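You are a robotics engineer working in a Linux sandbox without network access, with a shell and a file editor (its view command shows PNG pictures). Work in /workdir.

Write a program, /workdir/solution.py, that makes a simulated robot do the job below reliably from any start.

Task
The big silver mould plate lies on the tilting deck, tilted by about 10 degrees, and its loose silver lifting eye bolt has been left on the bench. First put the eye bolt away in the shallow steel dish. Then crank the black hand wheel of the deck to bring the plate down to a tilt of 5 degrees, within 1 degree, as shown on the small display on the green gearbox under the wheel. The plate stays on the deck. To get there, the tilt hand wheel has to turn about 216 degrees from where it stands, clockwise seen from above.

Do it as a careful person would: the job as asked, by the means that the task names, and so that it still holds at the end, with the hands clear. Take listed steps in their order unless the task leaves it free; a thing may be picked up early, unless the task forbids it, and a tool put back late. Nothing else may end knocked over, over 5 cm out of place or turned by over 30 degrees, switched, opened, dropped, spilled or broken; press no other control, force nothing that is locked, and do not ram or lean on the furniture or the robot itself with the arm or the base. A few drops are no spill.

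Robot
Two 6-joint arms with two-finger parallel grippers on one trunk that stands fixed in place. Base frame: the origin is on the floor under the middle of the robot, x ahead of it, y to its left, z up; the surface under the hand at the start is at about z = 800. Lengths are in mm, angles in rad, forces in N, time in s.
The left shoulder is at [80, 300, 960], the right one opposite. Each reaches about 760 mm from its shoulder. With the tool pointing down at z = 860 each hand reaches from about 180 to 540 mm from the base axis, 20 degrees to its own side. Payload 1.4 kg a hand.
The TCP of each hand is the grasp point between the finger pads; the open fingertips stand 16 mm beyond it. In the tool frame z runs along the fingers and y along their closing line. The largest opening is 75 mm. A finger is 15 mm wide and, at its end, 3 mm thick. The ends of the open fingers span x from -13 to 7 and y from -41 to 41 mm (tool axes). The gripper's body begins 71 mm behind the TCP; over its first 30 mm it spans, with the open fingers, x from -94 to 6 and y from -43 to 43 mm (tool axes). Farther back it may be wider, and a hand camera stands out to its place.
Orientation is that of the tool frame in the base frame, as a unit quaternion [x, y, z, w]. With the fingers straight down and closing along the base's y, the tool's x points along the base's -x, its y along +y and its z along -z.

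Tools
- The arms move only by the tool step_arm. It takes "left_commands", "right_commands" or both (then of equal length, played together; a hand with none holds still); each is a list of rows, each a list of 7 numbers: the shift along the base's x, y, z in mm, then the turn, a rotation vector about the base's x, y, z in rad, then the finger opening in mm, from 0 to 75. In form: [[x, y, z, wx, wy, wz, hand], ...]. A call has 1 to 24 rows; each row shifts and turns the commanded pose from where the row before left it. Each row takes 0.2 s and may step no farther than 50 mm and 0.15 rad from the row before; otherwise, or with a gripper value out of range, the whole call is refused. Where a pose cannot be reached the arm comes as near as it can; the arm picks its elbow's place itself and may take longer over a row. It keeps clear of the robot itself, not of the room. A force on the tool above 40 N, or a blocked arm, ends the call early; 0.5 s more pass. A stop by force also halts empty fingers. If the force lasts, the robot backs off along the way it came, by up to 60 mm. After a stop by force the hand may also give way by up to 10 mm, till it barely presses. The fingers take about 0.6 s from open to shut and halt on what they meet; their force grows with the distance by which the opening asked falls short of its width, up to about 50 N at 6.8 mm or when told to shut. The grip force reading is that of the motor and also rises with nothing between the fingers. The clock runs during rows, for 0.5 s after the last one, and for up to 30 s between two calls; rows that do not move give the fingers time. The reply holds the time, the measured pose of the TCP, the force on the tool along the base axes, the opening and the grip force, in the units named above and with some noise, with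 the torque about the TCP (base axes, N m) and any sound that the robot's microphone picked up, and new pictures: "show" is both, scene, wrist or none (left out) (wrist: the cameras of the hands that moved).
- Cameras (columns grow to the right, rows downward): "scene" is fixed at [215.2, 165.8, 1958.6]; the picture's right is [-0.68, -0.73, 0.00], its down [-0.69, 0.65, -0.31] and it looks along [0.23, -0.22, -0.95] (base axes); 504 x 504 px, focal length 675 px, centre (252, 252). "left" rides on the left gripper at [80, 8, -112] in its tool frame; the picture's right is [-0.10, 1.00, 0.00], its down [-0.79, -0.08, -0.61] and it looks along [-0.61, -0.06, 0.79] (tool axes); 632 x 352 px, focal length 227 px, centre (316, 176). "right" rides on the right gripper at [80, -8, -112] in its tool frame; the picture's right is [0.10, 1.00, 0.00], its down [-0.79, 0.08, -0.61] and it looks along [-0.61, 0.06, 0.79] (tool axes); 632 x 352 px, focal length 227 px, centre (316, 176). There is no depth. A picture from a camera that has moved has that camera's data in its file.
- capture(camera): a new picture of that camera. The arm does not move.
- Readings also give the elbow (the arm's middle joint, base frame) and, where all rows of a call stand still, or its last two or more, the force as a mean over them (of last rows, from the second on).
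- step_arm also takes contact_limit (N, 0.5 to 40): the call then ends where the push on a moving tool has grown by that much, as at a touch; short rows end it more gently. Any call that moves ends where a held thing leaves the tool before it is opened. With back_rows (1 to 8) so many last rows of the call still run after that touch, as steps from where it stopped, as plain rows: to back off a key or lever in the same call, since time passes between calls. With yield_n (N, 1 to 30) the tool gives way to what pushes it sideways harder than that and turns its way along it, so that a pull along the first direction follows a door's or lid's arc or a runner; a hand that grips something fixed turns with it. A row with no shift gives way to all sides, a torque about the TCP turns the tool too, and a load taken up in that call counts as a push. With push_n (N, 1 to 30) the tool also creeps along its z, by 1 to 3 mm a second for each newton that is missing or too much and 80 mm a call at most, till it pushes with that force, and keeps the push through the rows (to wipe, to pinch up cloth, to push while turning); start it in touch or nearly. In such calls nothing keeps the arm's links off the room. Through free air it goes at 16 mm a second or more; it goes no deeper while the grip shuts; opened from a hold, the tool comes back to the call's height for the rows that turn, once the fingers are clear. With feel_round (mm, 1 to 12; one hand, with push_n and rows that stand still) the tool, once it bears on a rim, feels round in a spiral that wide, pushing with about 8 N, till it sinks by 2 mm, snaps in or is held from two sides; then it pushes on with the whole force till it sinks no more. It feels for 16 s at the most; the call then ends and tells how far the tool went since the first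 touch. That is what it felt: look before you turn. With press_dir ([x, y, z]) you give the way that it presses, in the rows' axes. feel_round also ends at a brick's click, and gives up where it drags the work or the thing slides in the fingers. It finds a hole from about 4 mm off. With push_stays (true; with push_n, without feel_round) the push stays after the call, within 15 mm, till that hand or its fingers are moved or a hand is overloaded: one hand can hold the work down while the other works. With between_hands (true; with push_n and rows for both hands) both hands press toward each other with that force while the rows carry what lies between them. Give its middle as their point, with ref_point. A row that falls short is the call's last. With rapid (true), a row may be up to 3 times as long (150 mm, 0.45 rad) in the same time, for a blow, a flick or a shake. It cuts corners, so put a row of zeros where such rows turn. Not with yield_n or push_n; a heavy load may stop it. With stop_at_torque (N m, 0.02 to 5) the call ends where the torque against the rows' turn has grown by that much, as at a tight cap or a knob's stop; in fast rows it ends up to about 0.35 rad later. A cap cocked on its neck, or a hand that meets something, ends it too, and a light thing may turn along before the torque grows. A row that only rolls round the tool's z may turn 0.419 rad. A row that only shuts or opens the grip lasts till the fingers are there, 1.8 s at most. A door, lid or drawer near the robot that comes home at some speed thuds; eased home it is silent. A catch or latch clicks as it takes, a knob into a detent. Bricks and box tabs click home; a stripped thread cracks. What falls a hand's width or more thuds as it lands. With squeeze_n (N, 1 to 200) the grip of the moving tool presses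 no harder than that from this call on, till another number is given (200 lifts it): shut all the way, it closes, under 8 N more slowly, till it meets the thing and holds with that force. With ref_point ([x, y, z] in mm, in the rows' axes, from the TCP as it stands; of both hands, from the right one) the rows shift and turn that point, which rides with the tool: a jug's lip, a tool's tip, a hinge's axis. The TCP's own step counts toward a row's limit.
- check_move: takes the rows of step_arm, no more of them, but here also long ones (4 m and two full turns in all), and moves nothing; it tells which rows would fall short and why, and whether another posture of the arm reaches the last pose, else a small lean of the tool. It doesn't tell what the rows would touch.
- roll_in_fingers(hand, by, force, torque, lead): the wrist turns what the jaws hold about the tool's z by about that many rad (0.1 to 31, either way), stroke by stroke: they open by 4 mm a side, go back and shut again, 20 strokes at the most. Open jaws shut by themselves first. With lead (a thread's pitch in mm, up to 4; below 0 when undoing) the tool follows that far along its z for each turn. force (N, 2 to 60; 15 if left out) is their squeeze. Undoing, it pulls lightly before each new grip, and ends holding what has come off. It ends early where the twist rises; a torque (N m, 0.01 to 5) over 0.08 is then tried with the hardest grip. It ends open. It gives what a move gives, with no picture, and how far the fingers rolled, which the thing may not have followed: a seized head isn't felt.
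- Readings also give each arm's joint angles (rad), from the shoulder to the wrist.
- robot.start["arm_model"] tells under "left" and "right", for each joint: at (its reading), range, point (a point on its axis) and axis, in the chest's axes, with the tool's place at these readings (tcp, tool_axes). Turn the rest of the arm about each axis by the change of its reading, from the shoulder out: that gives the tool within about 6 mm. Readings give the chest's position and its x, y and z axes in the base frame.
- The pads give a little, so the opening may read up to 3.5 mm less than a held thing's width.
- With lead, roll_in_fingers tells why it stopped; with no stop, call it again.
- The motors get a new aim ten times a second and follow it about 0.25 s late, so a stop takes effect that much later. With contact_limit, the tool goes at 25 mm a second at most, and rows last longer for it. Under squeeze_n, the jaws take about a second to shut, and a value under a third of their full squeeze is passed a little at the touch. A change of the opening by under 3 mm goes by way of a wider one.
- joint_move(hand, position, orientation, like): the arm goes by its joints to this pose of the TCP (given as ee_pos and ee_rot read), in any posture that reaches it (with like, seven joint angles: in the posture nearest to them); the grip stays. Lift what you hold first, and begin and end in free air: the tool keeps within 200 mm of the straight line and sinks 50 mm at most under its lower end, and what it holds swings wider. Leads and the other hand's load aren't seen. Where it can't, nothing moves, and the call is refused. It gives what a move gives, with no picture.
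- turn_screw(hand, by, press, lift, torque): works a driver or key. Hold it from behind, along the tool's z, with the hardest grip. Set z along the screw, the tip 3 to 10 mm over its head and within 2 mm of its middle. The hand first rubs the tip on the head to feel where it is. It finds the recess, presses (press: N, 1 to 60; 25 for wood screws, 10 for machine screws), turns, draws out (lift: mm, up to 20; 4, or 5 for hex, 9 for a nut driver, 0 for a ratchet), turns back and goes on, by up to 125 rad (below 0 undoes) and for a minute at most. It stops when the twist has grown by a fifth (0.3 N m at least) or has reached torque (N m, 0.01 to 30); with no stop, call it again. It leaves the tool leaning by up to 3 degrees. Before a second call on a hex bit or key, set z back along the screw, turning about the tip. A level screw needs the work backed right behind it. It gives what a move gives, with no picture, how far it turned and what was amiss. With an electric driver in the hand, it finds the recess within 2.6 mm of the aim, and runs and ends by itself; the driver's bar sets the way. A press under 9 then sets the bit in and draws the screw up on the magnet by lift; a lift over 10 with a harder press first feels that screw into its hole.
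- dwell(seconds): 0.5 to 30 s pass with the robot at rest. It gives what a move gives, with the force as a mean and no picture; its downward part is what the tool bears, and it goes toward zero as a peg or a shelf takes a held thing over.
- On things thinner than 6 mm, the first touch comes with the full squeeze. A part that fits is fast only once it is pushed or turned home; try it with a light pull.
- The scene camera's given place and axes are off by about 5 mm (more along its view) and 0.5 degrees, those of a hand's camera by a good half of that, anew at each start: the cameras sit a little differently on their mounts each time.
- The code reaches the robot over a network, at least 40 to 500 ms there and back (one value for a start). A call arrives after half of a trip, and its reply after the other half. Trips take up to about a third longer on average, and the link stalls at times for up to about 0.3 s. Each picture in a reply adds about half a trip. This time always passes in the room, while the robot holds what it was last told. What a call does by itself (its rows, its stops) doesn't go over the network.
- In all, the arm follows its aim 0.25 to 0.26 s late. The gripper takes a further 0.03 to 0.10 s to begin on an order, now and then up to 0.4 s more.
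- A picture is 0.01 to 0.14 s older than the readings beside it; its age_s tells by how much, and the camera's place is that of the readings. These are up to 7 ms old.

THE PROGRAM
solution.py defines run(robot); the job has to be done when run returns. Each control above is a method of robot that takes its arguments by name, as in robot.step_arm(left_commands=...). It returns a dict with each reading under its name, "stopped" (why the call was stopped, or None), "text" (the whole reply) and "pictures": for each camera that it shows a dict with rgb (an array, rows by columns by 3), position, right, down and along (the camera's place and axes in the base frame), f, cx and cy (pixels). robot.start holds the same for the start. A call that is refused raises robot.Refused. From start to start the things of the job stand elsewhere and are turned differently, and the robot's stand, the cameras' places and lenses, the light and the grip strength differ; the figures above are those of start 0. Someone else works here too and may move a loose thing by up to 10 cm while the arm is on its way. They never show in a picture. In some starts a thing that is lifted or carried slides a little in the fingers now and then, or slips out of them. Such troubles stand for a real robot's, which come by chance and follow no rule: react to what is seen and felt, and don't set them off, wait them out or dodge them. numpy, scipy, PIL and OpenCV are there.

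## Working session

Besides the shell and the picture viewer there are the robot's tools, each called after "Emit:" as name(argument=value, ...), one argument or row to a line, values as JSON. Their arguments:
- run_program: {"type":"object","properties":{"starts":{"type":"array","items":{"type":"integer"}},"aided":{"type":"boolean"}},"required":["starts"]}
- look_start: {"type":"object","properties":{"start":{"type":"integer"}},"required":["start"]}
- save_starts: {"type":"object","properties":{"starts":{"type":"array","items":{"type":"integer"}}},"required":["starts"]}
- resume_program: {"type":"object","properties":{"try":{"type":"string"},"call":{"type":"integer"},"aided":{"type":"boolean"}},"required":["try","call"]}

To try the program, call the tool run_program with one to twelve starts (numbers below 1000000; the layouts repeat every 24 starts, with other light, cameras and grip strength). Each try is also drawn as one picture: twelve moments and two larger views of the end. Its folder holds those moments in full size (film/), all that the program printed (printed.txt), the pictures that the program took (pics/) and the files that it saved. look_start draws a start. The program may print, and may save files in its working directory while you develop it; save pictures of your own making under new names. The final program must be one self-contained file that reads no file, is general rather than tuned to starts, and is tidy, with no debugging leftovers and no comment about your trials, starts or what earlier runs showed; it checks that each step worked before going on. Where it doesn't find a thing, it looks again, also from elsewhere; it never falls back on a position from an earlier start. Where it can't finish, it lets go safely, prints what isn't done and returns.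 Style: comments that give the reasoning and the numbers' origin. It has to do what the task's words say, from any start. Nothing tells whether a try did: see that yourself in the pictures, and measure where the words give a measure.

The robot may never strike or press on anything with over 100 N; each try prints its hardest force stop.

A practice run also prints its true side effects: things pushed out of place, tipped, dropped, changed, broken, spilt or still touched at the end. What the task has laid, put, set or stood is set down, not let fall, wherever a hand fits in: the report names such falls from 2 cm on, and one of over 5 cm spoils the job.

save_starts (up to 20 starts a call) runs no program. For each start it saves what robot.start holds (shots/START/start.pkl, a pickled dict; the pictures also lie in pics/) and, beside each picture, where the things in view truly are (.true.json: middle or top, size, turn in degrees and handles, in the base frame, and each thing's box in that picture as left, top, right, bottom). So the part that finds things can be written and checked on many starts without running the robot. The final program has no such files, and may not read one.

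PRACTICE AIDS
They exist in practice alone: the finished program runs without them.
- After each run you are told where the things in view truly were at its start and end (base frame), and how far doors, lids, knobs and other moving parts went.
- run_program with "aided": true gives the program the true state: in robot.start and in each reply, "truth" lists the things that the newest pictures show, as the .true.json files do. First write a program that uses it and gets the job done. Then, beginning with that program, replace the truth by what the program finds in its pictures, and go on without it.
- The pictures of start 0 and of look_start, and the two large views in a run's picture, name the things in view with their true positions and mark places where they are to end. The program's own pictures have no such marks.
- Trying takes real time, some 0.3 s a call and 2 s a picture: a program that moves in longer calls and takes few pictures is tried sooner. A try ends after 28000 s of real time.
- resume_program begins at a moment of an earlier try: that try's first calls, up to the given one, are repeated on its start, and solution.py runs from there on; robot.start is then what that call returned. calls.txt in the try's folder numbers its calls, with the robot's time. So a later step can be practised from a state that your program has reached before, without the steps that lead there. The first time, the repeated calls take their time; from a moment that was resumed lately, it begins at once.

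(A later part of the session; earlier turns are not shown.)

```bash
cd /workdir && sed -n 330,760p solution.py
```

```text
    n = int(max(np.linalg.norm(change[:3]) / shift, np.linalg.norm(change[3:]) / turn)) + 1
    return [first + change * k / n for k in range(1, n + 1)]


class Chain:
    """Kinematics of one arm, from the robot's own model of it."""
    JOINTS = [0, 1, 3, 4, 5, 6]     # the model's third joint is a fixed stand-in
    STIFFNESS = np.array([80e3, 80e3, 80e3, 20e3, 10e3, 10e3])     # torque over lag, N mm per rad

    def __init__(self, start, side):
        model, chest = start["arm_model"][side], np.array(start["chest position"])
        self.home, self.limits, points, axes = (
            np.array(model[key])[self.JOINTS] for key in ("at", "range", "point", "axis"))
        self.points = points + chest
        self.axes = axes / np.linalg.norm(axes, axis=1, keepdims=True)
        self.tcp = np.array(model["tcp"]) + chest
        self.tool = Rotation.from_matrix(np.array(model["tool_axes"]).T).as_matrix()

    def pressing(self, q, force):
        """The command at which the soft joints, held at q, press with that force at the TCP."""
        return self.forward(q + self.forward(q)[3][:3].T @ force / self.STIFFNESS)[:2]

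    def forward(self, q):
        """TCP, tool axes, a point on each joint's axis, and the Jacobian (shift over turn)."""
        turn, shift, points, axes = np.eye(3), np.zeros(3), [], []
        for point, axis, angle in zip(self.points, self.axes, q - self.home):
            points.append(turn @ point + shift)
            axes.append(turn @ axis)
            turn = turn @ rotation(axis * angle)
            shift = points[-1] - turn @ point
        tcp, points, axes = turn @ self.tcp + shift, np.array(points), np.array(axes)
        return tcp, turn @ self.tool, points, np.vstack([np.cross(axes, tcp - points).T, axes.T])

    def inverse(self, tcp, axes, q=None):
        """Joint angles for a pose by damped Newton steps, or None if it is out of reach."""
        q = self.home if q is None else q
        weight = np.array([1, 1, 1, 200, 200, 200])     # a turn counts at the hand's length
        for _ in range(25):
            now, now_axes, _, jacobian = self.forward(q)
            error = weight * np.r_[tcp - now, rotation_between(now_axes, axes)]
            if np.linalg.norm(error) < 0.5:
                return q
            jacobian = weight[:, None] * jacobian
            step = np.linalg.solve(jacobian.T @ jacobian + 100 * np.eye(6), jacobian.T @ error)
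            q = np.clip(q + step * min(1, 0.5 / abs(step).max()), *self.limits.T)
        return None

    def slack(self, q):
        """How far the nearest joint is from its stop. The elbow (third) needs more room than the
        others: nearly straight, it takes a large angle to gain a little reach."""
        room = np.minimum(q - self.limits[:, 0], self.limits[:, 1] - q)
        return (room - [0, 0, 0.3, 0, 0, 0]).min()

    def spheres(self, q, opening):
        """Centres and radii of balls that cover fingers, gripper, camera, wrist and forearm. They
        follow the gripper's given outline in the tool frame."""
        tcp, axes, points, _ = self.forward(q)
        balls = [(-45, 0, -120, 32), (-45, 0, -160, 32), (*CAMERA, 22), (30, 0, -112, 10)]
        for side, (x, out, z, radius) in itertools.product((1, -1), (
                (-3, 1, 11, 5), (-14, 3, -2, 8), (0, 3, -2, 7), (-28, 6, -22, 12),
                (-3, 6, -22, 10), (-50, 9, -45, 15), (-74, 12, -68, 20), (-12, 12, -68, 20))):
            balls.append((x, side * (opening / 2 + out), z, radius))
        balls = np.array(balls, float)
        wrist = tcp + axes @ [-45, 0, -165]
        links = [wrist + 1.4 * (points[4] - wrist), points[3], (2 * points[3] + points[2]) / 3]
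        return np.vstack([tcp + balls[:, :3] @ axes.T, links]), np.r_[balls[:, 3], 38, 42, 40]


class Arm:
    """One arm: its readings, and the pose it is commanded to, which the rows are counted from."""

    def __init__(self, robot, side):
        self.robot, self.side = robot, side
        self.chain = Chain(robot.start, side)
        self.grip = 75.0
        self.read(robot.start)
        self.start_from_here()

    def read(self, reply):
        self.tcp = np.array(reply[f"{self.side}_ee_pos"], float)
        self.axes = Rotation.from_quat(reply[f"{self.side}_ee_rot"]).as_matrix()
        self.tip = self.tcp + self.axes @ TIP
        self.q = np.array(reply[f"{self.side}_joint angles"])[Chain.JOINTS]
        self.force = np.array(reply[f"{self.side}_wrist_force"])
        self.opening = reply[f"{self.side}_opening"]

    def read_stance(self):
        yaw = bearing(self.axes[:, 1]) - np.pi / 2
        outward = self.outward(self.tip)
        pitch = np.arctan2(self.axes[:, 2] @ heading(yaw), -self.axes[2, 2])
        return stance(self.tip, outward + wrap(yaw - outward), pitch)

    def start_from_here(self):
        self.aim, self.pose = (self.tcp, self.axes), self.read_stance()

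    def outward(self, point):
        """The yaw at which the hand faces straight away from its shoulder."""
        return bearing(point - self.chain.points[0])

    def follow(self, poses):
        """A row for each (TCP, axes), more where one would be too long. False if the arm is stopped
        or falls short; the robot then counts on from where the arm has got to."""
        rows = []       # of under 50 mm and 0.15 rad each, 24 to a call
        for tcp, axes in poses:
            shift, turn = tcp - self.aim[0], rotation_between(self.aim[1], axes)
            n = int(max(np.linalg.norm(shift) / 48, np.linalg.norm(turn) / 0.145)) + 1
            rows += [[*(shift / n).tolist(), *(turn / n).tolist(), float(self.grip)]] * n
            self.aim = tcp, axes
        for first in range(0, len(rows), 24):
            reply = self.robot.step_arm(**{f"{self.side}_commands": rows[first:first + 24]})
            self.read(reply)
            if reply["stopped"]:
                print(f"The {self.side} arm {reply['stopped']}.")
            if reply["stopped"] or "out of reach" in reply["text"]:
                self.start_from_here()
                return False
        return True

    def reaches(self, *stances):
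        """Asks the robot: its own body bars some poses that the joints would allow."""
        corners = [self.pose, *stances]
        path = [tool_pose(pose) for a, b in zip(corners, corners[1:]) for pose in between(a, b, 200, 1)]
        rows = [[*(new[0] - old[0]).tolist(), *rotation_between(old[1], new[1]).tolist(), self.grip]
                for old, new in zip([self.aim, *path], path)]
        return "fall short" not in self.robot.check_move(**{f"{self.side}_commands": rows})["text"]

    def move(self, *stances, speed=150.0):
        """Straight lines through the stances, at that many mm/s (a row takes 0.2 s)."""
        path = []
        for goal in stances:
            path += between(self.pose, goal, speed * 0.2, 0.12)
            self.pose = goal
        return self.follow([tool_pose(pose) for pose in path])

    def shift(self, by, speed=75.0):
        return self.move(self.pose + [*by, 0, 0], speed=speed)

    def settle(self, tip, within=2.5):
        """The soft joints come to rest off their command: add what is missing to it."""
        for _ in range(3):
            if np.linalg.norm(tip - self.tip) < within:
                break
            if not self.shift(np.clip(0.8 * (tip - self.tip), -12, 12)):
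                return False
        return True

    def rise_to(self, z):
        return self.tip[2] > z - 10 or self.shift((z - self.tip[2]) * UP)

        self.grip = opening
        self.follow([self.aim] * 3)

    def look(self):
        return self.robot.capture(camera=self.side)["pictures"][self.side]

    def touch_down(self, lowest):
        """Sinks in 4 mm steps to a touch, then takes the command back to it. Joint friction can make
        the tool stay behind, and it can feign a force; only a touch does both. The farther behind,
        the less force is asked for. False if nothing was met above lowest."""
        behind = 0.0
        while self.tip[2] > lowest:
            before = self.tip[2]
            if not self.shift(-4 * UP):
                return False
            sunk = before - self.tip[2]
            behind = behind + 4 - sunk if sunk < 1.5 else 0.0
            if behind > 2.5 and self.force[2] > 7.5 - 0.35 * behind:
                return self.shift((behind - 2) * UP)
        return False


# ------------------------------------------------------------------------------ keeping clear

class Room:
    """Where the things stand, as far as they have been seen, and how the arms keep clear of them."""

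    # Boxes round the fixed parts as measured, from the foot of the wheel's axis.
    BOXES = (((-90, -60, 0), (55, 60, 108)),        # gearbox
             ((-90, 40, 0), (560, 900, 80)),        # deck and its base
             ((-50, 98, 0), (560, 850, 190)),       # mould plate: its foot,
             ((-20, 98, 0), (560, 850, 235)),       # the corner by the wheel,
             ((-50, 200, 0), (560, 850, 235)),      # the one beyond
             ((90, 98, 0), (560, 850, 320)))        # and its raised back

    def __init__(self):
        self.wheel = self.crank_angle = self.dish = None

    def handle(self, turn=0.0):
        """The top of the crank handle, now or after that turn."""
        return at_height(self.wheel + CRANK_RADIUS * heading(self.crank_angle + turn), HANDLE_HEIGHT)

    def distance(self, points, handle, dish):
        """From each point to the nearest fixed part, and to handle and dish if they are to count."""
        if self.wheel is None:
            return np.full(len(points), 1000.0)
        local = points - at_height(self.wheel, 0)
        height = local[:, 2]
        gaps = []
        for low, high in self.BOXES:
            outside = np.maximum(low - local, local - high)
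            gaps.append(np.linalg.norm(np.maximum(outside, 0), axis=1)
                        + np.minimum(outside.max(axis=1), 0))
        cylinders = [(self.wheel, 20, 0, HUB_HEIGHT),
                     (self.wheel, WHEEL_RADIUS, WHEEL_HEIGHT - 15, WHEEL_HEIGHT + 5)]
        if handle:
            cylinders.append((self.handle(), 11, WHEEL_HEIGHT, HANDLE_HEIGHT + 10))
        for axis, radius, low, high in cylinders:
            gaps.append(np.hypot(np.maximum(apart(points.T, axis) - radius, 0),
                                 height - np.clip(height, low, high)))
        if dish and self.dish is not None:
            wall = np.clip(height, 0, DISH_HEIGHT)
            radius = np.interp(wall, (0, DISH_HEIGHT), (DISH_FLOOR, DISH_RIM))
            gaps.append(np.hypot(apart(points.T, self.dish) - radius, height - wall))
        return np.min(gaps, axis=0)

    def clearance(self, arm, stances, opening, handle=True, dish=True):
        """Least gap between arm and room over the stances, and least slack of the joints."""
        gap, slack, q = np.inf, np.inf, None
        for pose in stances:
            q = arm.chain.inverse(*tool_pose(pose), q)
            if q is None:
                return -np.inf, -np.inf
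            centres, radii = arm.chain.spheres(q, opening)
            gap = min(gap, (self.distance(centres, handle, dish) - radii).min())
            slack = min(slack, arm.chain.slack(q))
        return gap, slack

    def risk(self, arm, stances, opening, handle=True):
        """Zero with 25 mm of room (the scene camera's error) and 0.3 rad of joint travel to spare.
        A mm short counts 1, and 4 once it gets tight; a sure collision is out of the question."""
        gap, slack = self.clearance(arm, stances, opening, handle)
        if gap < -8:
            return np.inf
        return max(25 - gap, 0) + 3 * max(8 - gap, 0) + 80 * max(0.3 - slack, 0)

    def route(self, arm, goal):
        """The corners of the first of some simple ways that keeps clear, else of the clearest; None
        if all collide. The dish doesn't count: the hands travel above its rim."""
        start = arm.pose
        middle = (start + goal) / 2
        middle[2] = max(start[2], goal[2])
        back = np.r_[-heading(arm.outward(middle[:3])), 0, 0]
        routes = [[], [middle], [np.r_[start[:2], middle[2], start[3:]], middle],
                  [np.r_[start[:2], middle[2], goal[3:]]], [np.r_[goal[:2], middle[2], start[3:]]]]
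        routes += [[middle + [-by, 0, 0, 0, 0]] for by in (50, 110)]
        routes += [[raised(start + by * back, lift), raised(goal + by * back, lift)]
                   for by, lift in ((50, 0), (0, 50), (100, 30))]
        enough = min(25, self.clearance(arm, [start, goal], arm.grip, dish=False)[0] - 3)
        best, choice = min(enough, 0), None
        for route in routes:
            corners = [start, *route, goal]
            path = [pose for a, b in zip(corners, corners[1:]) for pose in between(a, b, 25, 0.2)]
            gap, _ = self.clearance(arm, path, arm.grip, dish=False)
            if gap >= best:
                best, choice = gap, corners[1:]
            if gap >= enough:
                break
        return choice

    def travel(self, arm, goal):
        route = self.route(arm, goal)
        return route is not None and arm.move(*route)


# ------------------------------------------------------------------------------ looking around

class Station:
    """The robot at the bench: both arms and what is known of the room."""

    def __init__(self, robot):
        self.robot = robot
        self.arms = self.left, self.right = Arm(robot, "left"), Arm(robot, "right")
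        self.room = Room()

    def scene(self):
        return self.robot.capture(camera="scene")["pictures"]["scene"]

    def park(self, arm, swing=0.0):
        """Draws a hand in toward its shoulder, clear of the work and of the scene camera's view."""
        yaw = (0.3 + swing) * (1 if arm is self.left else -1)
        rest = stance(at_height(arm.chain.points[0] + 240 * heading(yaw), 130), yaw, 0.0)
        for _ in range(3):
            if np.allclose(arm.pose, rest) or self.room.travel(arm, rest):
                return
            if arm.tip[0] < 300:        # this near, the robot's own trunk may bar the way
                arm.shift([40, 0, 20])
        raise Unfinished(f"the {arm.side} hand can't be drawn back")

    def views(self, spots, pitch=0.2):
        """Pictures for a search, each with the middle of the bench that it shows: from the scene
        camera, again with the arms elsewhere, then from the right hand held over each spot."""
        for swing in (0.0, 0.5):
            for arm in self.arms:
                self.park(arm, swing)
            yield self.scene(), at_height((480, -130), 0), 400
        for spot in spots:
            pose = stance(spot, self.right.outward(spot), pitch)
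            if self.room.risk(self.right, [pose], 75) < 20 and self.room.travel(self.right, pose):
                yield self.right.look(), at_height(spot + 40 * heading(pose[3]), 0), 220

    def locate_wheel(self):
        # Held higher than the handle, the hand is safe before anything has been found. The wrist
        # only gets that high with the fingers swung forward.
        spots = [at_height(spot, HANDLE_HEIGHT + 60) for spot in ((440, -30), (440, -150), (360, 0))]
        for picture, _, _ in self.views(spots, pitch=0.65):
            seen = find_wheel(picture)
            if seen:
                self.room.wheel, self.room.crank_angle = seen[0], bearing(seen[1] - seen[0])
                return
        raise Unfinished("the hand wheel is nowhere to be seen")


# -------------------------------------------------------------------------------- the eye bolt

class BoltStep:
    """Puts the eye bolt into the dish, with the right hand: the deck fills the bench on the left."""

    LOOK, HOVER = 60.0, 22.0    # fingertips over the bench at the first and last look from above
    CARRY = DISH_HEIGHT + 13    # clear of the rim, yet with little way to fall
    OPENING = 36.0              # 14 mm to spare on each side of the shank
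    RELEASE = 24.0              # frees the shank without sweeping into the dish's wall
    SHANK = 5.0, 10.0           # openings that mean the 8 mm shank is between the soft pads

    def __init__(self, station):
        self.station, self.room, self.arm = station, station.room, station.right
        self.bolt = None            # its eye and the way its shank points, as last seen or laid
        self.bench = BENCH_Z + 6    # by the readings, which miss the arm's sag; a touch corrects it
        self.crowded = False        # the dish has been in the way of a finger or of the hand's camera
        self.dish_places = []       # where the dish stood each time before it was drawn aside

    def run(self):
        """Looks and acts by turns till the bolt is seen in the dish. A bolt that has slipped out of
        the fingers is picked up anew from where it fell."""
        for attempts_left in reversed(range(16)):
            self.locate()
            # In the dish, its middle gets 45 mm off centre at most; outside, it is 65 at least.
            if apart(self.middle(), self.room.dish) < 50:
                return self.put_dish_back()
            if not attempts_left:
                raise Unfinished("the eye bolt could not be picked up and carried")
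            try:
                # At the height of the dish's rim a finger flares by 18 mm.
                if (self.crowded or self.finger_room() < 22) and len(self.dish_places) < 3:
                    self.make_room()
                elif self.pick():
                    self.place()
            finally:
                self.let_go()

    def middle(self):
        return self.bolt[0] + BOLT_MIDDLE * heading(self.bolt[1])

    def grip_spot(self, yaw):
        """Where the fingertips go. Swung forward, they reach lowest with their rear corners, so they
        stand a third of their width ahead of the place to be gripped."""
        return self.bolt[0] + BOLT_GRIP * heading(self.bolt[1]) + 5 * heading(yaw)

    def finger_room(self):
        """How far outside the dish's rim the nearer fingertip would come down beside the shank."""
        eye, along = self.bolt
        return min(apart(eye + BOLT_GRIP * heading(along) + self.OPENING / 2 * heading(along + side),
                         self.room.dish) for side in (-np.pi / 2, np.pi / 2)) - DISH_RIM

    def dish_hides_eye(self, pose):
        """Whether the line of sight from the hand's camera passes the rim by less than the eye's
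        radius and a centimetre."""
        tcp, axes = tool_pose(pose)
        sight = tcp + axes @ CAMERA - self.bolt[0]
        return apart(self.bolt[0] + sight * DISH_HEIGHT / sight[2], self.room.dish) < DISH_RIM + 26

    def holds(self):
        return self.SHANK[0] < self.arm.opening < self.SHANK[1]

    def locate(self):
        """Finds dish and bolt afresh: either may have been moved."""
        spots = [at_height(self.room.wheel[:2] + offset, 110) for offset in
                 ((-130, -240), (-270, -130), (-230, 0), (-40, -340), (-270, -330))]
        if self.room.dish is not None:
            spots.insert(0, at_height(self.room.dish, 110))
        dish = bolt = None
        for picture, around, reach in self.station.views(spots):
            # The newest sights count: taken from one picture, they share its camera's error.
            seen = find_dish(picture, around, reach)
            dish = dish if seen is None else seen
            bolt = find_bolt(picture, around + 5 * UP, reach, self.bolt) or bolt
            if bolt and dish is not None:
                self.bolt, self.room.dish = bolt, dish
                return
        raise Unfinished(f"the {'dish' if bolt else 'eye bolt'} is nowhere to be seen")

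    def dish_below(self):
        """The dish, seen from over it. Only a part is in view, so a fainter sight is enough. That
        part is mostly its far side, which seems the farther the flatter the camera looks at it."""
        dish = find_dish(self.arm.look(), np.r_[self.room.dish[:2], self.bench], 130, least=0.27)
        yaw, pitch = self.arm.pose[3:]
        return None if dish is None else dish - 30 * pitch * heading(yaw)

    def plan_placing(self, pitch, ahead=0.0, yaw_now=None):
        """Cost and stance that lay a bolt in the dish whose middle is that far ahead of the
        fingertips. Tipping the bolt costs most, then missing the centre, then turning the hand."""
        arm, dish = self.arm, self.room.dish
        outward, away = arm.outward(dish), heading(bearing(dish - self.room.wheel))
        yaw_now = outward if yaw_now is None else yaw_now
        options = [(50 * abs(tip) + 0.5 * aside + 4 * abs(outward + swing - yaw_now) + 3 * abs(swing),
                    outward + swing, tip, aside)
                   for swing in (0, -0.4, 0.4, -0.8, 0.8, 1.2)
                   for tip in (0, 0.15, 0.3, -0.15) for aside in (0, 10)]
        best, choice = np.inf, None
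        for cost, yaw, tip, aside in sorted(options):
            if cost >= best:
                break
            spot = at_height(dish + aside * away - ahead * heading(yaw), DISH_FLOOR_HEIGHT)
            pose = stance(spot, yaw, pitch + tip)
            cost += self.room.risk(arm, [pose, raised(pose, 50)], self.RELEASE)
            if cost < best:
                best, choice = cost, pose
        return best, choice

    def plan_grasp(self):
        """A stance astride the shank, at a pitch that also suits the dish; None if there is none.
        The jaws turn a bolt straight that lies askew by 0.3 rad."""
        arm, along = self.arm, self.bolt[1]
        outward = arm.outward(self.middle())
        best, choice = np.inf, None
        # Swung forward by some 0.3 rad, the hand reaches farther and its body stays clear of the wheel.
        for pitch in (0.35, 0.2, 0.5, 0.05, 0.63):
            later = self.plan_placing(pitch)[0] + 15 * abs(pitch - 0.3)
            for flip, skew in itertools.product((0, np.pi), (0, -0.3, 0.3)):
                swing = wrap(along + flip + skew - outward)
                cost = later + 2 * abs(swing) + 25 * abs(skew)
```

```bash
cd /workdir && sed -n 760,1141p solution.py
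```

```text
                cost = later + 2 * abs(swing) + 25 * abs(skew)
                if cost < best and abs(swing) < 2.1:
                    pose = stance(at_height(self.grip_spot(outward + swing), 0), outward + swing, pitch)
                    approach = [withdrawn(pose, self.LOOK), pose]
                    cost += self.room.risk(arm, approach, self.OPENING)
                    cost += 30 * self.dish_hides_eye(approach[0])
                    if cost < best and arm.reaches(*approach):
                        best, choice = cost, pose
        return choice

    def make_room(self):
        """The dish stands too near the bolt for a finger to get in between: it has to go aside."""
        self.dish_places.append(self.room.dish)
        self.crowded = False
        away = bearing(self.room.dish - self.grip_spot(self.bolt[1]))
        self.draw_dish(away, max(45 - self.finger_room(), 25))

    def put_dish_back(self):
        """A dish that was drawn aside goes back, to half of the 5 cm that it may be out of place."""
        for attempts_left in reversed(range(4)):
            back = self.dish_places[0] - self.room.dish if self.dish_places else np.zeros(3)
            if np.linalg.norm(back) < 25:
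                break
            if not attempts_left:
                print(f"The dish stays {np.linalg.norm(back):.0f} mm from where it stood.")
                break
            self.draw_dish(bearing(back), np.linalg.norm(back) - 5)
            self.let_go()
            self.locate()
        self.dish_places.clear()

    def draw_dish(self, direction, by):
        """Dips the shut fingers into the dish and draws it along by its wall, as nearly in that
        direction as the fixed parts and the bench's edge allow."""
        arm, room = self.arm, self.room
        pose = self.plan_placing(0.35)[1]
        arm.grip = 0
        if pose is None or not room.travel(arm, raised(pose, self.LOOK - DISH_FLOOR_HEIGHT + 6)):
            return
        dish = self.dish_below()
        if dish is None or apart(dish, room.dish) > 50:
            return
        dipped = np.r_[dish[:2], self.bench + (DISH_FLOOR_HEIGHT + DISH_HEIGHT) / 2]
        for way in map(heading, direction + np.array([0, 0.5, -0.5, 1.0, -1.0, 1.4, -1.4])):
            goal = room.dish + by * way
            end = dipped + (DISH_RIM - 14 + by) * way       # less the wall and half a finger
            if (goal[0] > min(room.dish[0], room.wheel[0] - BENCH_FRONT + DISH_FLOOR / 2)
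                    and room.distance(np.array([goal]), False, False)[0] > DISH_RIM
                    and room.clearance(arm, [stance(end, *pose[3:])], 0, dish=False)[0] > 20):
                for target in (np.r_[dish[:2], arm.tip[2]], dipped, end, dipped + by * way):
                    if not (arm.shift(target - arm.tip, speed=50) and arm.settle(target, 4)):
                        break
                return

    def sight_bolt(self):
        """Looks at the bench round the fingers, and notes if a fingertip would come down on the
        dish. False if the bolt isn't seen."""
        picture, around = self.arm.look(), np.r_[self.arm.tip[:2], self.bench]
        seen = find_bolt(picture, around + 5 * UP, 160, self.bolt)
        dish = find_dish(picture, around, 170)
        if seen:
            self.bolt = seen
        if dish is not None:
            self.room.dish = dish
        self.crowded = dish is not None and self.finger_room() < 10
        return seen is not None

    def pick(self):
        """Closes in and looks by turns, since bolt or dish may be moved meanwhile, till the fingertips
        stand on the bench astride the shank; then shuts them. True if the bolt is held."""
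        arm = self.arm
        arm.grip = self.OPENING
        plan, planned_along, height = None, 0.0, self.LOOK
        for step in range(14):
            turned = wrap(self.bolt[1] - planned_along)
            if plan is None or apart(self.grip_spot(plan[3]), plan) > 30 or abs(turned) > 0.3:
                plan, planned_along, height = self.plan_grasp(), self.bolt[1], self.LOOK
                if plan is None and step == 0:
                    raise Unfinished("the hand can't get at the eye bolt or at the dish")
                arrived = (plan is not None and arm.rise_to(self.bench + height)
                           and self.room.travel(arm, withdrawn(plan, self.bench - BENCH_Z + height)))
            else:
                arrived = self.close_in(plan[3] + turned, plan[4], height)
            if not arrived:
                return False
            here, seen = arm.tip, self.sight_bolt()
            if not seen and height > 0:     # from farther off, the view is wider and steeper
                farther = backed(withdrawn(arm.pose, self.bench + self.LOOK + 30 - here[2]), 20)
                arm.move(farther, speed=75)
                if not self.sight_bolt():
                    self.crowded = self.dish_hides_eye(arm.pose)
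                    return False
            if self.crowded and len(self.dish_places) < 3:
                return False
            miss = rotation(-self.bolt[1] * UP) @ (self.grip_spot(arm.pose[3]) - here)
            # The shank must lie well within the jaws. If they hide it, shutting them will tell.
            if height == 0 and (not seen or (abs(miss[0]) < 9 and abs(miss[1]) < 8)):
                arm.set_grip(0)
                return self.holds() and abs(arm.tip[2] - self.bench) < 6
            height = self.HOVER if height == self.LOOK or apart(miss, (0, 0)) > 18 else 0
        return False

    def close_in(self, yaw, pitch, height):
        """To that height over the grip spot; at 0, down to a touch. The hand moves sideways no
        lower than 12 mm, where the fingertips pass over the bolt."""
        arm = self.arm
        target = np.r_[self.grip_spot(yaw)[:2], self.bench + max(height, 12)]
        if not (arm.rise_to(self.bench + 18)
                and arm.move(stance(arm.pose[:3] + target - arm.tip, yaw, pitch), speed=75)
                and arm.settle(target)):
            return False
        if height > 0:
            return True
        if not arm.touch_down(BENCH_Z - 20) or arm.tip[2] > BENCH_Z + 25:
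            return False
        self.bench = arm.tip[2]
        return True

    def lift(self):
        """Up to carrying height. Within a bolt's length of the bench's front edge it slants inward,
        if there is room, so that a bolt that slips falls on the bench."""
        arm, here = self.arm, self.arm.read_stance()
        near_edge = self.middle()[0] < self.room.wheel[0] - BENCH_FRONT + BOLT_LENGTH
        for inward in (40, 20, 0) if near_edge else (0,):
            rise = np.array([inward, 0, self.CARRY])
            if inward == 0 or (apart(self.middle() + 0.8 * rise, self.room.dish) > DISH_RIM + 50
                               and self.room.risk(arm, [here + [*rise, 0, 0]], arm.opening) < 10):
                return arm.shift(rise) and self.holds()

    def carry(self, goal):
        """To the goal's height and over to it in short legs, each of which makes up for what the arm
        has sagged or risen. False if the bolt is lost or something is in the way."""
        arm = self.arm
        above = np.r_[arm.tip[:2], goal[2]]
        if not (arm.settle(above, 4) and self.holds()):
            return False
        corners = self.room.route(arm, goal)
        if corners is None:
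            return False
        for first, last in zip([arm.read_stance(), *corners], corners):
            for leg in between(first, last, 70, 0.4):
                if not (arm.move(raised(leg, arm.pose[2] - arm.tip[2]), speed=120) and self.holds()):
                    return False
        return arm.settle(goal[:3], 4) and self.holds()

    def place(self):
        """Carries the bolt over the dish, makes sure that the dish is still there, and lowers the
        bolt till it rests on the floor."""
        arm = self.arm
        yaw, pitch = arm.pose[3:]
        ahead = (self.middle() - arm.tip) @ heading(yaw)
        flip = np.pi * (np.cos(self.bolt[1] - yaw) < 0)
        if not self.lift():
            return
        lifted = stance(np.r_[arm.tip[:2], self.bench + self.CARRY], yaw, pitch)
        seen_from_above, rim_touches = False, 0
        for _ in range(9):
            # The bolt lies along the line of sight, where the dish's place is least sure.
            plan = self.plan_placing(pitch, ahead + (0, 18, -18)[rim_touches % 3], arm.pose[3])[1]
            if plan is None:
                break
            tipped = plan[4] - pitch        # one end of the bolt then hangs lower
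            plan[2] = lifted[2] + BOLT_LENGTH / 2 * abs(tipped) - ahead * tipped
            if not self.carry(plan):
                return
            dish = self.dish_below()
            if dish is None and not seen_from_above:
                # Back to where it came from, so that the scene camera has a free view.
                if not self.carry(lifted):
                    return
                dish = find_dish(self.station.scene(), self.room.dish, 150)
                if dish is None:
                    return
                self.room.dish, seen_from_above = dish, True
            elif dish is not None and apart(dish, self.room.dish) > 8:
                self.room.dish = dish
            elif not (arm.touch_down(self.bench - 20) and self.holds()):
                return
            elif arm.tip[2] - self.bench < (DISH_FLOOR_HEIGHT + DISH_HEIGHT) / 2:   # not on the rim
                along = arm.pose[3] + flip
                self.bolt = arm.tip + ahead * heading(arm.pose[3]) - BOLT_MIDDLE * heading(along), along
                arm.set_grip(self.RELEASE)
                return
            else:
                seen_from_above, rim_touches = False, rim_touches + 1
                arm.rise_to(plan[2] + 10)
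        self.carry(lifted)      # over free bench, where it can be set down

    def let_go(self):
        """Opens the hand, but only once what it still holds rests on something, and lifts it."""
        arm = self.arm
        if arm.grip == 0:
            if arm.opening > 2:
                arm.touch_down(BENCH_Z - 20)
            arm.set_grip(self.RELEASE)
        arm.rise_to(self.bench + self.LOOK + 15)


# ----------------------------------------------------------------------------------- the wheel

class WheelStep:
    """Cranks the deck down to the goal tilt, clockwise only. The handle doesn't spin freely on its
    pin, so the hand that grips it has to turn with the wheel; that takes several strokes, with a new
    grip for each."""

    PUSH = 8.0                  # given ahead of the 13 N that the wheel takes, so the arm lags little
    HARD_PUSH = 14.0            # once the wheel has stayed behind; more than that would be forcing it
    GRIP_BELOW = 22.0           # the handle is thickest that far below its top
    THICKNESS = 14.0, 28.0      # openings that mean the 22 mm handle is between the pads
    BACK_OFF = 60.0             # takes the open fingers well clear of the handle

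    def __init__(self, station):
        self.station, self.room = station, station.room
        self.push = self.PUSH
        self.failed = []            # arm and first stance of the strokes that turned too little

    def run(self):
        """Reads the display and cranks by what is missing, till it shows the goal."""
        self.station.locate_wheel()
        reckoned = GOAL_TILT - TASK_TURN / WHEEL_PER_TILT
        for corrections_left in reversed(range(4)):
            shown = self.read_tilt(reckoned)
            tilt = reckoned if shown is None else shown
            if tilt <= GOAL_TILT + 0.5 or not corrections_left:     # half of what is allowed
                break
            reckoned = tilt + self.crank((GOAL_TILT - tilt) * WHEEL_PER_TILT) / WHEEL_PER_TILT
        if abs(tilt - GOAL_TILT) >= 1:
            raise Unfinished(f"the deck stands at {tilt:.1f} degrees")
        if shown is None:
            print(f"The display can't be read; by the wheel's turn the tilt is {tilt:.1f} degrees.")
        else:
            print(f"The display shows {shown:.1f} degrees.")

    def read_tilt(self, expected):
        """What the display shows to the left hand's camera, or None. A reading that isn't close to
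        the expected one has to come from two places alike, and even then be plausible."""
        arm, readings = self.station.left, []
        self.station.park(self.station.right)
        display = at_height(self.room.wheel[:2] + DISPLAY_OFFSET, DISPLAY_HEIGHT)
        for offset, yaw in (((-55, 10, 68), -0.2), ((-75, -15, 75), 0.0), ((-50, 30, 55), -0.4)):
            if self.room.travel(arm, stance(display + offset, yaw, 0.7)):
                reading = read_display(arm.look(), display)
                if reading is not None and abs(reading - expected) < (3 if reading in readings else 0.6):
                    return reading
                readings.append(reading)
        return None

    def crank(self, turn):
        """Turns the wheel by that (negative) angle, to within 0.15 rad or 0.2 degrees of tilt, as far
        as the handle can be reached and moved. Returns how far it has gone."""
        done, busy = 0.0, self.station.left
        while done - turn > 0.15 and len(self.failed) < 6:
            choice = self.plan_stroke(turn - done, busy)
            if choice is None:
                break
            arm, plan, span = choice
            if arm is not busy:
                self.station.park(busy)
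                busy = arm
            try:
                top = self.take_handle(arm, plan)
                felt = 0.0 if top is None else self.stroke(arm, span, top)
            finally:
                self.let_go(arm)
            moved = self.measure_turn(arm, felt)
            done += moved
            if moved / span < 0.5:
                self.failed.append((arm, plan))
                if top is not None:
                    self.push = self.HARD_PUSH
        return done

    def holding(self, turn, yaw, pitch):
        """The stance that has the handle, after that turn, 5 mm deeper than the pads' middle."""
        fingers = np.sin(pitch) * heading(yaw) - np.cos(pitch) * UP
        return stance(self.room.handle(turn) - self.GRIP_BELOW * UP + (TIP[2] + 5) * fingers, yaw, pitch)

    def plan_stroke(self, turn, busy):
        """Arm, first stance and angle of the next stroke: as long and as clear of the deck as can
        be, with the wrist turned by 0.8 rad at most, and unlike those that have failed. None if
        the handle is out of reach."""
        room = self.room
        steps = np.linspace(0, turn, int(abs(turn) / 0.15) + 2)[1:]
        best, choice = np.inf, None
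        # The wrist can't get above the handle, so the hand comes from the side, 17 to 35 degrees down.
        for arm, pitch, swing in itertools.product(self.station.arms, (0.96, 1.12, 1.27),
                                                   np.arange(-0.75, 0.8, 0.15)):
            first = self.holding(0, arm.outward(room.handle()) + swing, pitch)
            risk = room.risk(arm, [backed(first, by) for by in (0, 55, 110)], 75, handle=False)
            tried = sum(other is arm and abs(pose[3] - first[3]) < 0.25 for other, pose in self.failed)
            for step in steps:
                pose = self.holding(step, first[3] + step, pitch)
                if risk - 25 >= best or abs(pose[3] - arm.outward(pose[:3])) > 0.8:
                    break
                risk = max(risk, room.risk(arm, [pose, backed(pose, self.BACK_OFF)], 75, handle=False))
                cost = (risk - 12 * abs(step) - 4 * (step == turn) + abs(swing + step / 2)
                        + 3 * (arm is not busy) + 12 * tried)
                if cost < best and (abs(step) > 0.45 or step == turn):
                    best, choice = cost, (arm, first, step)
        return choice

    def take_handle(self, arm, plan):
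        """Closes in on the handle in two steps, with a look before each, and grips it. Returns its
        top as the arm's readings place it, or None if it isn't held."""
        top = self.room.handle()
        hold = plan[:3] - top
        arm.grip = 75.0
        if not self.room.travel(arm, backed(plan, 110)):
            return None
        for gap in (55, 0):
            top = find_handle(arm.look(), top)
            if top is None:
                return None
            target = top + hold - gap * heading(plan[3])
            if not (arm.shift(target - arm.tip) and arm.settle(target, 4)):
                return None
        arm.set_grip(0)
        return top if self.THICKNESS[0] < arm.opening < self.THICKNESS[1] else None

    def stroke(self, arm, turn, top):
        """Swings the hand about the wheel's axis as if it were a part of the wheel, and returns how
        far the handle has come round by the arm's readings."""
        angle = self.room.crank_angle
        tcp, axes, q = arm.tcp, arm.axes, arm.q
        held = axes.T @ (top - self.GRIP_BELOW * UP - tcp) * [1, 0, 1]      # the jaws centre it
        centre = tcp + axes @ held - CRANK_RADIUS * heading(angle)
        steps = np.linspace(0, turn, int(abs(turn) / 0.08) + 2)            # 24 mm/s at the handle
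        poses = []
        for step, share in [(0, 0.5), *((step, 1) for step in steps), (turn, 0.5), (turn, 0)]:
            turned = rotation(step * UP)
            q = arm.chain.inverse(centre + turned @ (tcp - centre), turned @ axes, q)
            if q is None:
                break
            poses.append(arm.chain.pressing(q, share * self.push * heading(angle + step - np.pi / 2)))
        arm.follow(poses)
        arm.pose = arm.read_stance()
        arm.follow([tool_pose(arm.pose)])       # unloaded, the hand won't jump as it opens
        return turn + wrap(bearing(arm.tcp + arm.axes @ held - centre) - angle - turn)

    def let_go(self, arm):
        if arm.grip == 0:
            arm.set_grip(75.0)
        if apart(arm.tip, self.room.wheel) < CRANK_RADIUS + 40 and arm.tip[2] > BENCH_Z + WHEEL_HEIGHT:
            arm.move(backed(arm.pose, self.BACK_OFF), speed=100)

    def measure_turn(self, arm, felt):
        """How far the wheel has really turned; the scene camera tells it to a few degrees. Unless it
        sees the handle about where the arm felt it, it looks again with the arm drawn back."""
        room = self.room
        before = room.crank_angle
        room.crank_angle += felt
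        for swing in (None, 0.0, 0.5):
            if swing is not None:
                self.station.park(arm, swing)
            seen = find_wheel(self.station.scene())
            if seen and apart(seen[0], room.wheel) < 15:
                surprise = wrap(bearing(seen[1] - seen[0]) - room.crank_angle)
                if abs(surprise) < 0.4 or swing is not None:
                    room.crank_angle += surprise
                    break
        return room.crank_angle - before


def run(robot):
    station = Station(robot)
    bolt, wheel = BoltStep(station), WheelStep(station)
    to_do = ["put the eye bolt into the dish", "crank the deck to 5 degrees"]
    try:
        station.locate_wheel()
        bolt.run()
        print("The eye bolt lies in the dish.")
        to_do.pop(0)
        wheel.run()
        to_do = ["make sure that the eye bolt is still in the dish"]
        bolt.run()
    except (Unfinished, robot.Refused) as trouble:
        print(f"Not done: {', then '.join(to_do)}; {trouble}.")
        for arm in station.arms:
            try:
                station.park(arm)
            except (Unfinished, robot.Refused):
                print(f"The {arm.side} hand stays where it is, open.")
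```

Emit:
run_program(
  starts=[2000,2001,2002,2003,2004,2005,2006,2007,2008,2009,2010,2011],
)

```text
start 2000: the program ran to its end; ended at 171 s after 96 calls; force stops 0; side effects: none; picture: runs/044_start2000/film.png
truly, at the start (base frame, mm): eye bolt middle [346.0, -24.0, 804.0], turned 90.0 degrees; steel parts dish middle [556.0, -80.0, 821.0], turned 129.0 degrees; tilt hand wheel middle [596.0, 55.0, 1021.0], turned to 455.7 degrees (shut 0.0, open 2160.0)
truly, at the end (base frame, mm): eye bolt middle [556.0, -87.0, 818.0], turned 27.0 degrees; steel parts dish middle [556.0, -80.0, 821.0], turned 130.0 degrees; tilt hand wheel middle [600.0, 74.0, 1021.0], turned to 240.4 degrees (shut 0.0, open 2160.0)
truly, parts that move: tilt hand wheel turns from 0 (shut) to 2160 (open) degrees: 455.7 at the start, 240.4 to 455.7 on the way, 240.4 at the end
The eye bolt lies in the dish.
The display shows 5.0 degrees.

start 2001: the program ran to its end; ended at 159 s after 105 calls; force stops 0; side effects: none; picture: runs/044_start2001/film.png
truly, at the start (base frame, mm): eye bolt middle [283.0, -70.0, 804.0], turned -164.0 degrees; steel parts dish middle [563.0, -183.0, 821.0], turned -171.0 degrees; tilt hand wheel middle [596.0, 55.0, 1021.0], turned to 455.7 degrees (shut 0.0, open 2160.0)
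truly, at the end (base frame, mm): eye bolt middle [564.0, -186.0, 818.0], turned -170.0 degrees; steel parts dish middle [563.0, -183.0, 821.0], turned -171.0 degrees; tilt hand wheel middle [600.0, 74.0, 1021.0], turned to 242.0 degrees (shut 0.0, open 2160.0)
truly, parts that move: tilt hand wheel turns from 0 (shut) to 2160 (open) degrees: 455.7 at the start, 242 to 455.7 on the way, 242 at the end
The eye bolt lies in the dish.
The display shows 5.0 degrees.

start 2002: the program ran to its end; ended at 162 s after 98 calls; force stops 0; side effects: none; picture: runs/044_start2002/film.png
truly, at the start (base frame, mm): eye bolt middle [282.0, -114.0, 804.0], turned -162.0 degrees; steel parts dish middle [458.0, -195.0, 821.0], turned -76.0 degrees; tilt hand wheel middle [546.0, 5.0, 1021.0], turned to 455.7 degrees (shut 0.0, open 2160.0); tilting deck middle [769.0, 480.0, 889.0], turned to 9.5 degrees (shut 0.0, open 45.0); mould plate middle [775.0, 484.0, 993.0], turned -90.0 degrees
truly, at the end (base frame, mm): eye bolt middle [462.0, -198.0, 818.0], turned -168.0 degrees; steel parts dish middle [458.0, -195.0, 821.0], turned -76.0 degrees; tilt hand wheel middle [550.0, 23.0, 1021.0], turned to 237.3 degrees (shut 0.0, open 2160.0)
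truly, parts that move: tilt hand wheel turns from 0 (shut) to 2160 (open) degrees: 455.7 at the start, 237.3 to 455.7 on the way, 237.3 at the end; tilting deck turns from 0 (shut) to 45 (open) degrees: 9.5 at the start, 9.5 to 9.5 on the way, 9.5 at the end
The eye bolt lies in the dish.
The display shows 4.9 degrees.

start 2003: the program ran to its end; ended at 230 s after 157 calls; force stops 0; side effects: none; picture: runs/044_start2003/film.png
truly, at the start (base frame, mm): eye bolt middle [329.0, -96.0, 804.0], turned 26.0 degrees; steel parts dish middle [486.0, -135.0, 821.0], turned -70.0 degrees; tilt hand wheel middle [596.0, 55.0, 1021.0], turned to 455.7 degrees (shut 0.0, open 2160.0)
truly, at the end (base frame, mm): eye bolt middle [489.0, -134.0, 818.0], turned 45.0 degrees; steel parts dish middle [486.0, -135.0, 821.0], turned -70.0 degrees; tilt hand wheel middle [600.0, 74.0, 1021.0], turned to 238.7 degrees (shut 0.0, open 2160.0)
truly, parts that move: tilt hand wheel turns from 0 (shut) to 2160 (open) degrees: 455.7 at the start, 238.7 to 455.7 on the way, 238.7 at the end
The eye bolt lies in the dish.
The display shows 5.0 degrees.

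start 2004: the program ran to its end; ended at 186 s after 105 calls; force stops 0; side effects: none; picture: runs/044_start2004/film.png
truly, at the start (base frame, mm): eye bolt middle [286.0, -110.0, 804.0], turned -169.0 degrees; steel parts dish middle [455.0, -107.0, 821.0], turned 103.0 degrees; tilt hand wheel middle [596.0, 5.0, 1021.0], turned to 455.7 degrees (shut 0.0, open 2160.0)
truly, at the end (base frame, mm): eye bolt middle [465.0, -104.0, 818.0], turned -154.0 degrees; steel parts dish middle [455.0, -107.0, 821.0], turned 103.0 degrees; tilt hand wheel middle [600.0, 24.0, 1021.0], turned to 237.7 degrees (shut 0.0, open 2160.0)
truly, parts that move: tilt hand wheel turns from 0 (shut) to 2160 (open) degrees: 455.7 at the start, 237.7 to 455.7 on the way, 237.7 at the end
The eye bolt lies in the dish.
The display shows 5.0 degrees.

start 2005: the program ran to its end; ended at 173 s after 101 calls; force stops 0; side effects: none; picture: runs/044_start2005/film.png
truly, at the start (base frame, mm): eye bolt middle [354.0, -190.0, 804.0], turned -119.0 degrees; steel parts dish middle [520.0, -290.0, 821.0], turned -133.0 degrees; tilt hand wheel middle [596.0, 5.0, 1021.0], turned to 455.7 degrees (shut 0.0, open 2160.0)
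truly, at the end (base frame, mm): eye bolt middle [528.0, -285.0, 818.0], turned -134.0 degrees; steel parts dish middle [520.0, -290.0, 821.0], turned -133.0 degrees; tilt hand wheel middle [600.0, 24.0, 1021.0], turned to 238.2 degrees (shut 0.0, open 2160.0)
truly, parts that move: tilt hand wheel turns from 0 (shut) to 2160 (open) degrees: 455.7 at the start, 238.2 to 455.7 on the way, 238.2 at the end
The eye bolt lies in the dish.
The display shows 5.0 degrees.

start 2006: the program ran to its end; ended at 143 s after 97 calls; force stops 0; side effects: none; picture: runs/044_start2006/film.png
truly, at the start (base frame, mm): eye bolt middle [280.0, 60.0, 804.0], turned -81.0 degrees; steel parts dish middle [549.0, -151.0, 821.0], turned 120.0 degrees; tilt hand wheel middle [596.0, 105.0, 1021.0], turned to 455.7 degrees (shut 0.0, open 2160.0)
truly, at the end (base frame, mm): eye bolt middle [546.0, -160.0, 818.0], turned -119.0 degrees; steel parts dish middle [549.0, -151.0, 821.0], turned 120.0 degrees; tilt hand wheel middle [600.0, 124.0, 1021.0], turned to 241.6 degrees (shut 0.0, open 2160.0)
truly, parts that move: tilt hand wheel turns from 0 (shut) to 2160 (open) degrees: 455.7 at the start, 241.6 to 455.7 on the way, 241.6 at the end
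The eye bolt lies in the dish.
The display shows 5.0 degrees.

start 2007: the program ran to its end; ended at 156 s after 109 calls; force stops 0; side effects: none; picture: runs/044_start2007/film.png
truly, at the start (base frame, mm): eye bolt middle [265.0, -78.0, 804.0], turned -17.0 degrees; steel parts dish middle [490.0, -159.0, 821.0], turned -29.0 degrees; tilt hand wheel middle [546.0, 5.0, 1021.0], turned to 455.7 degrees (shut 0.0, open 2160.0); tilting deck middle [769.0, 480.0, 889.0], turned to 9.5 degrees (shut 0.0, open 45.0); mould plate middle [775.0, 484.0, 993.0], turned -90.0 degrees
truly, at the end (base frame, mm): eye bolt middle [499.0, -161.0, 818.0], turned -7.0 degrees; steel parts dish middle [490.0, -159.0, 821.0], turned -29.0 degrees; tilt hand wheel middle [550.0, 24.0, 1021.0], turned to 238.9 degrees (shut 0.0, open 2160.0)
truly, parts that move: tilt hand wheel turns from 0 (shut) to 2160 (open) degrees: 455.7 at the start, 238.9 to 455.7 on the way, 238.9 at the end; tilting deck turns from 0 (shut) to 45 (open) degrees: 9.5 at the start, 9.5 to 9.5 on the way, 9.5 at the end
The eye bolt lies in the dish.
The display shows 5.0 degrees.

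start 2008: the program ran to its end; ended at 200 s after 123 calls; force stops 0; side effects: none; picture: runs/044_start2008/film.png
truly, at the start (base frame, mm): eye bolt middle [301.0, -89.0, 804.0], turned 113.0 degrees; steel parts dish middle [460.0, -197.0, 821.0], turned -25.0 degrees; tilt hand wheel middle [596.0, 5.0, 1021.0], turned to 455.7 degrees (shut 0.0, open 2160.0)
truly, at the end (base frame, mm): eye bolt middle [458.0, -188.0, 818.0], turned 85.0 degrees; steel parts dish middle [460.0, -197.0, 821.0], turned -25.0 degrees; tilt hand wheel middle [600.0, 24.0, 1021.0], turned to 237.8 degrees (shut 0.0, open 2160.0)
truly, parts that move: tilt hand wheel turns from 0 (shut) to 2160 (open) degrees: 455.7 at the start, 237.8 to 455.7 on the way, 237.8 at the end
The eye bolt lies in the dish.
The display shows 5.0 degrees.

start 2009: the program ran to its end; ended at 159 s after 96 calls; force stops 0; side effects: none; picture: runs/044_start2009/film.png
truly, at the start (base frame, mm): eye bolt middle [385.0, 49.0, 804.0], turned -64.0 degrees; steel parts dish middle [399.0, -129.0, 821.0], turned -107.0 degrees; tilt hand wheel middle [596.0, 105.0, 1021.0], turned to 455.7 degrees (shut 0.0, open 2160.0)
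truly, at the end (base frame, mm): eye bolt middle [394.0, -130.0, 818.0], turned -85.0 degrees; steel parts dish middle [399.0, -129.0, 821.0], turned -107.0 degrees; tilt hand wheel middle [600.0, 124.0, 1021.0], turned to 240.4 degrees (shut 0.0, open 2160.0)
truly, parts that move: tilt hand wheel turns from 0 (shut) to 2160 (open) degrees: 455.7 at the start, 240.4 to 455.7 on the way, 240.4 at the end
The eye bolt lies in the dish.
The display shows 5.0 degrees.

start 2010: the program ran to its end; ended at 130 s after 94 calls; force stops 0; side effects: none; picture: runs/044_start2010/film.png
truly, at the start (base frame, mm): eye bolt middle [382.0, -160.0, 804.0], turned 142.0 degrees; steel parts dish middle [547.0, -115.0, 821.0], turned -170.0 degrees; tilt hand wheel middle [546.0, 5.0, 1021.0], turned to 455.7 degrees (shut 0.0, open 2160.0); tilting deck middle [769.0, 480.0, 889.0], turned to 9.5 degrees (shut 0.0, open 45.0); mould plate middle [775.0, 484.0, 993.0], turned -90.0 degrees
truly, at the end (base frame, mm): eye bolt middle [544.0, -130.0, 818.0], turned -160.0 degrees; steel parts dish middle [547.0, -115.0, 821.0], turned -170.0 degrees; tilt hand wheel middle [550.0, 24.0, 1021.0], turned to 239.5 degrees (shut 0.0, open 2160.0)
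truly, parts that move: tilt hand wheel turns from 0 (shut) to 2160 (open) degrees: 455.7 at the start, 239.5 to 455.7 on the way, 239.5 at the end; tilting deck turns from 0 (shut) to 45 (open) degrees: 9.5 at the start, 9.5 to 9.5 on the way, 9.5 at the end
The eye bolt lies in the dish.
The display shows 5.0 degrees.

start 2011: the program ran to its end; ended at 155 s after 102 calls; force stops 0; side effects: none; picture: runs/044_start2011/film.png
truly, at the start (base frame, mm): eye bolt middle [340.0, -47.0, 804.0], turned -4.0 degrees; steel parts dish middle [380.0, -219.0, 821.0], turned -18.0 degrees; tilt hand wheel middle [596.0, 5.0, 1021.0], turned to 455.7 degrees (shut 0.0, open 2160.0)
truly, at the end (base frame, mm): eye bolt middle [396.0, -207.0, 818.0], turned -7.0 degrees; steel parts dish middle [380.0, -219.0, 821.0], turned -18.0 degrees; tilt hand wheel middle [600.0, 24.0, 1021.0], turned to 238.4 degrees (shut 0.0, open 2160.0)
truly, parts that move: tilt hand wheel turns from 0 (shut) to 2160 (open) degrees: 455.7 at the start, 238.4 to 455.7 on the way, 238.4 at the end
The eye bolt lies in the dish.
The display shows 5.0 degrees.
```

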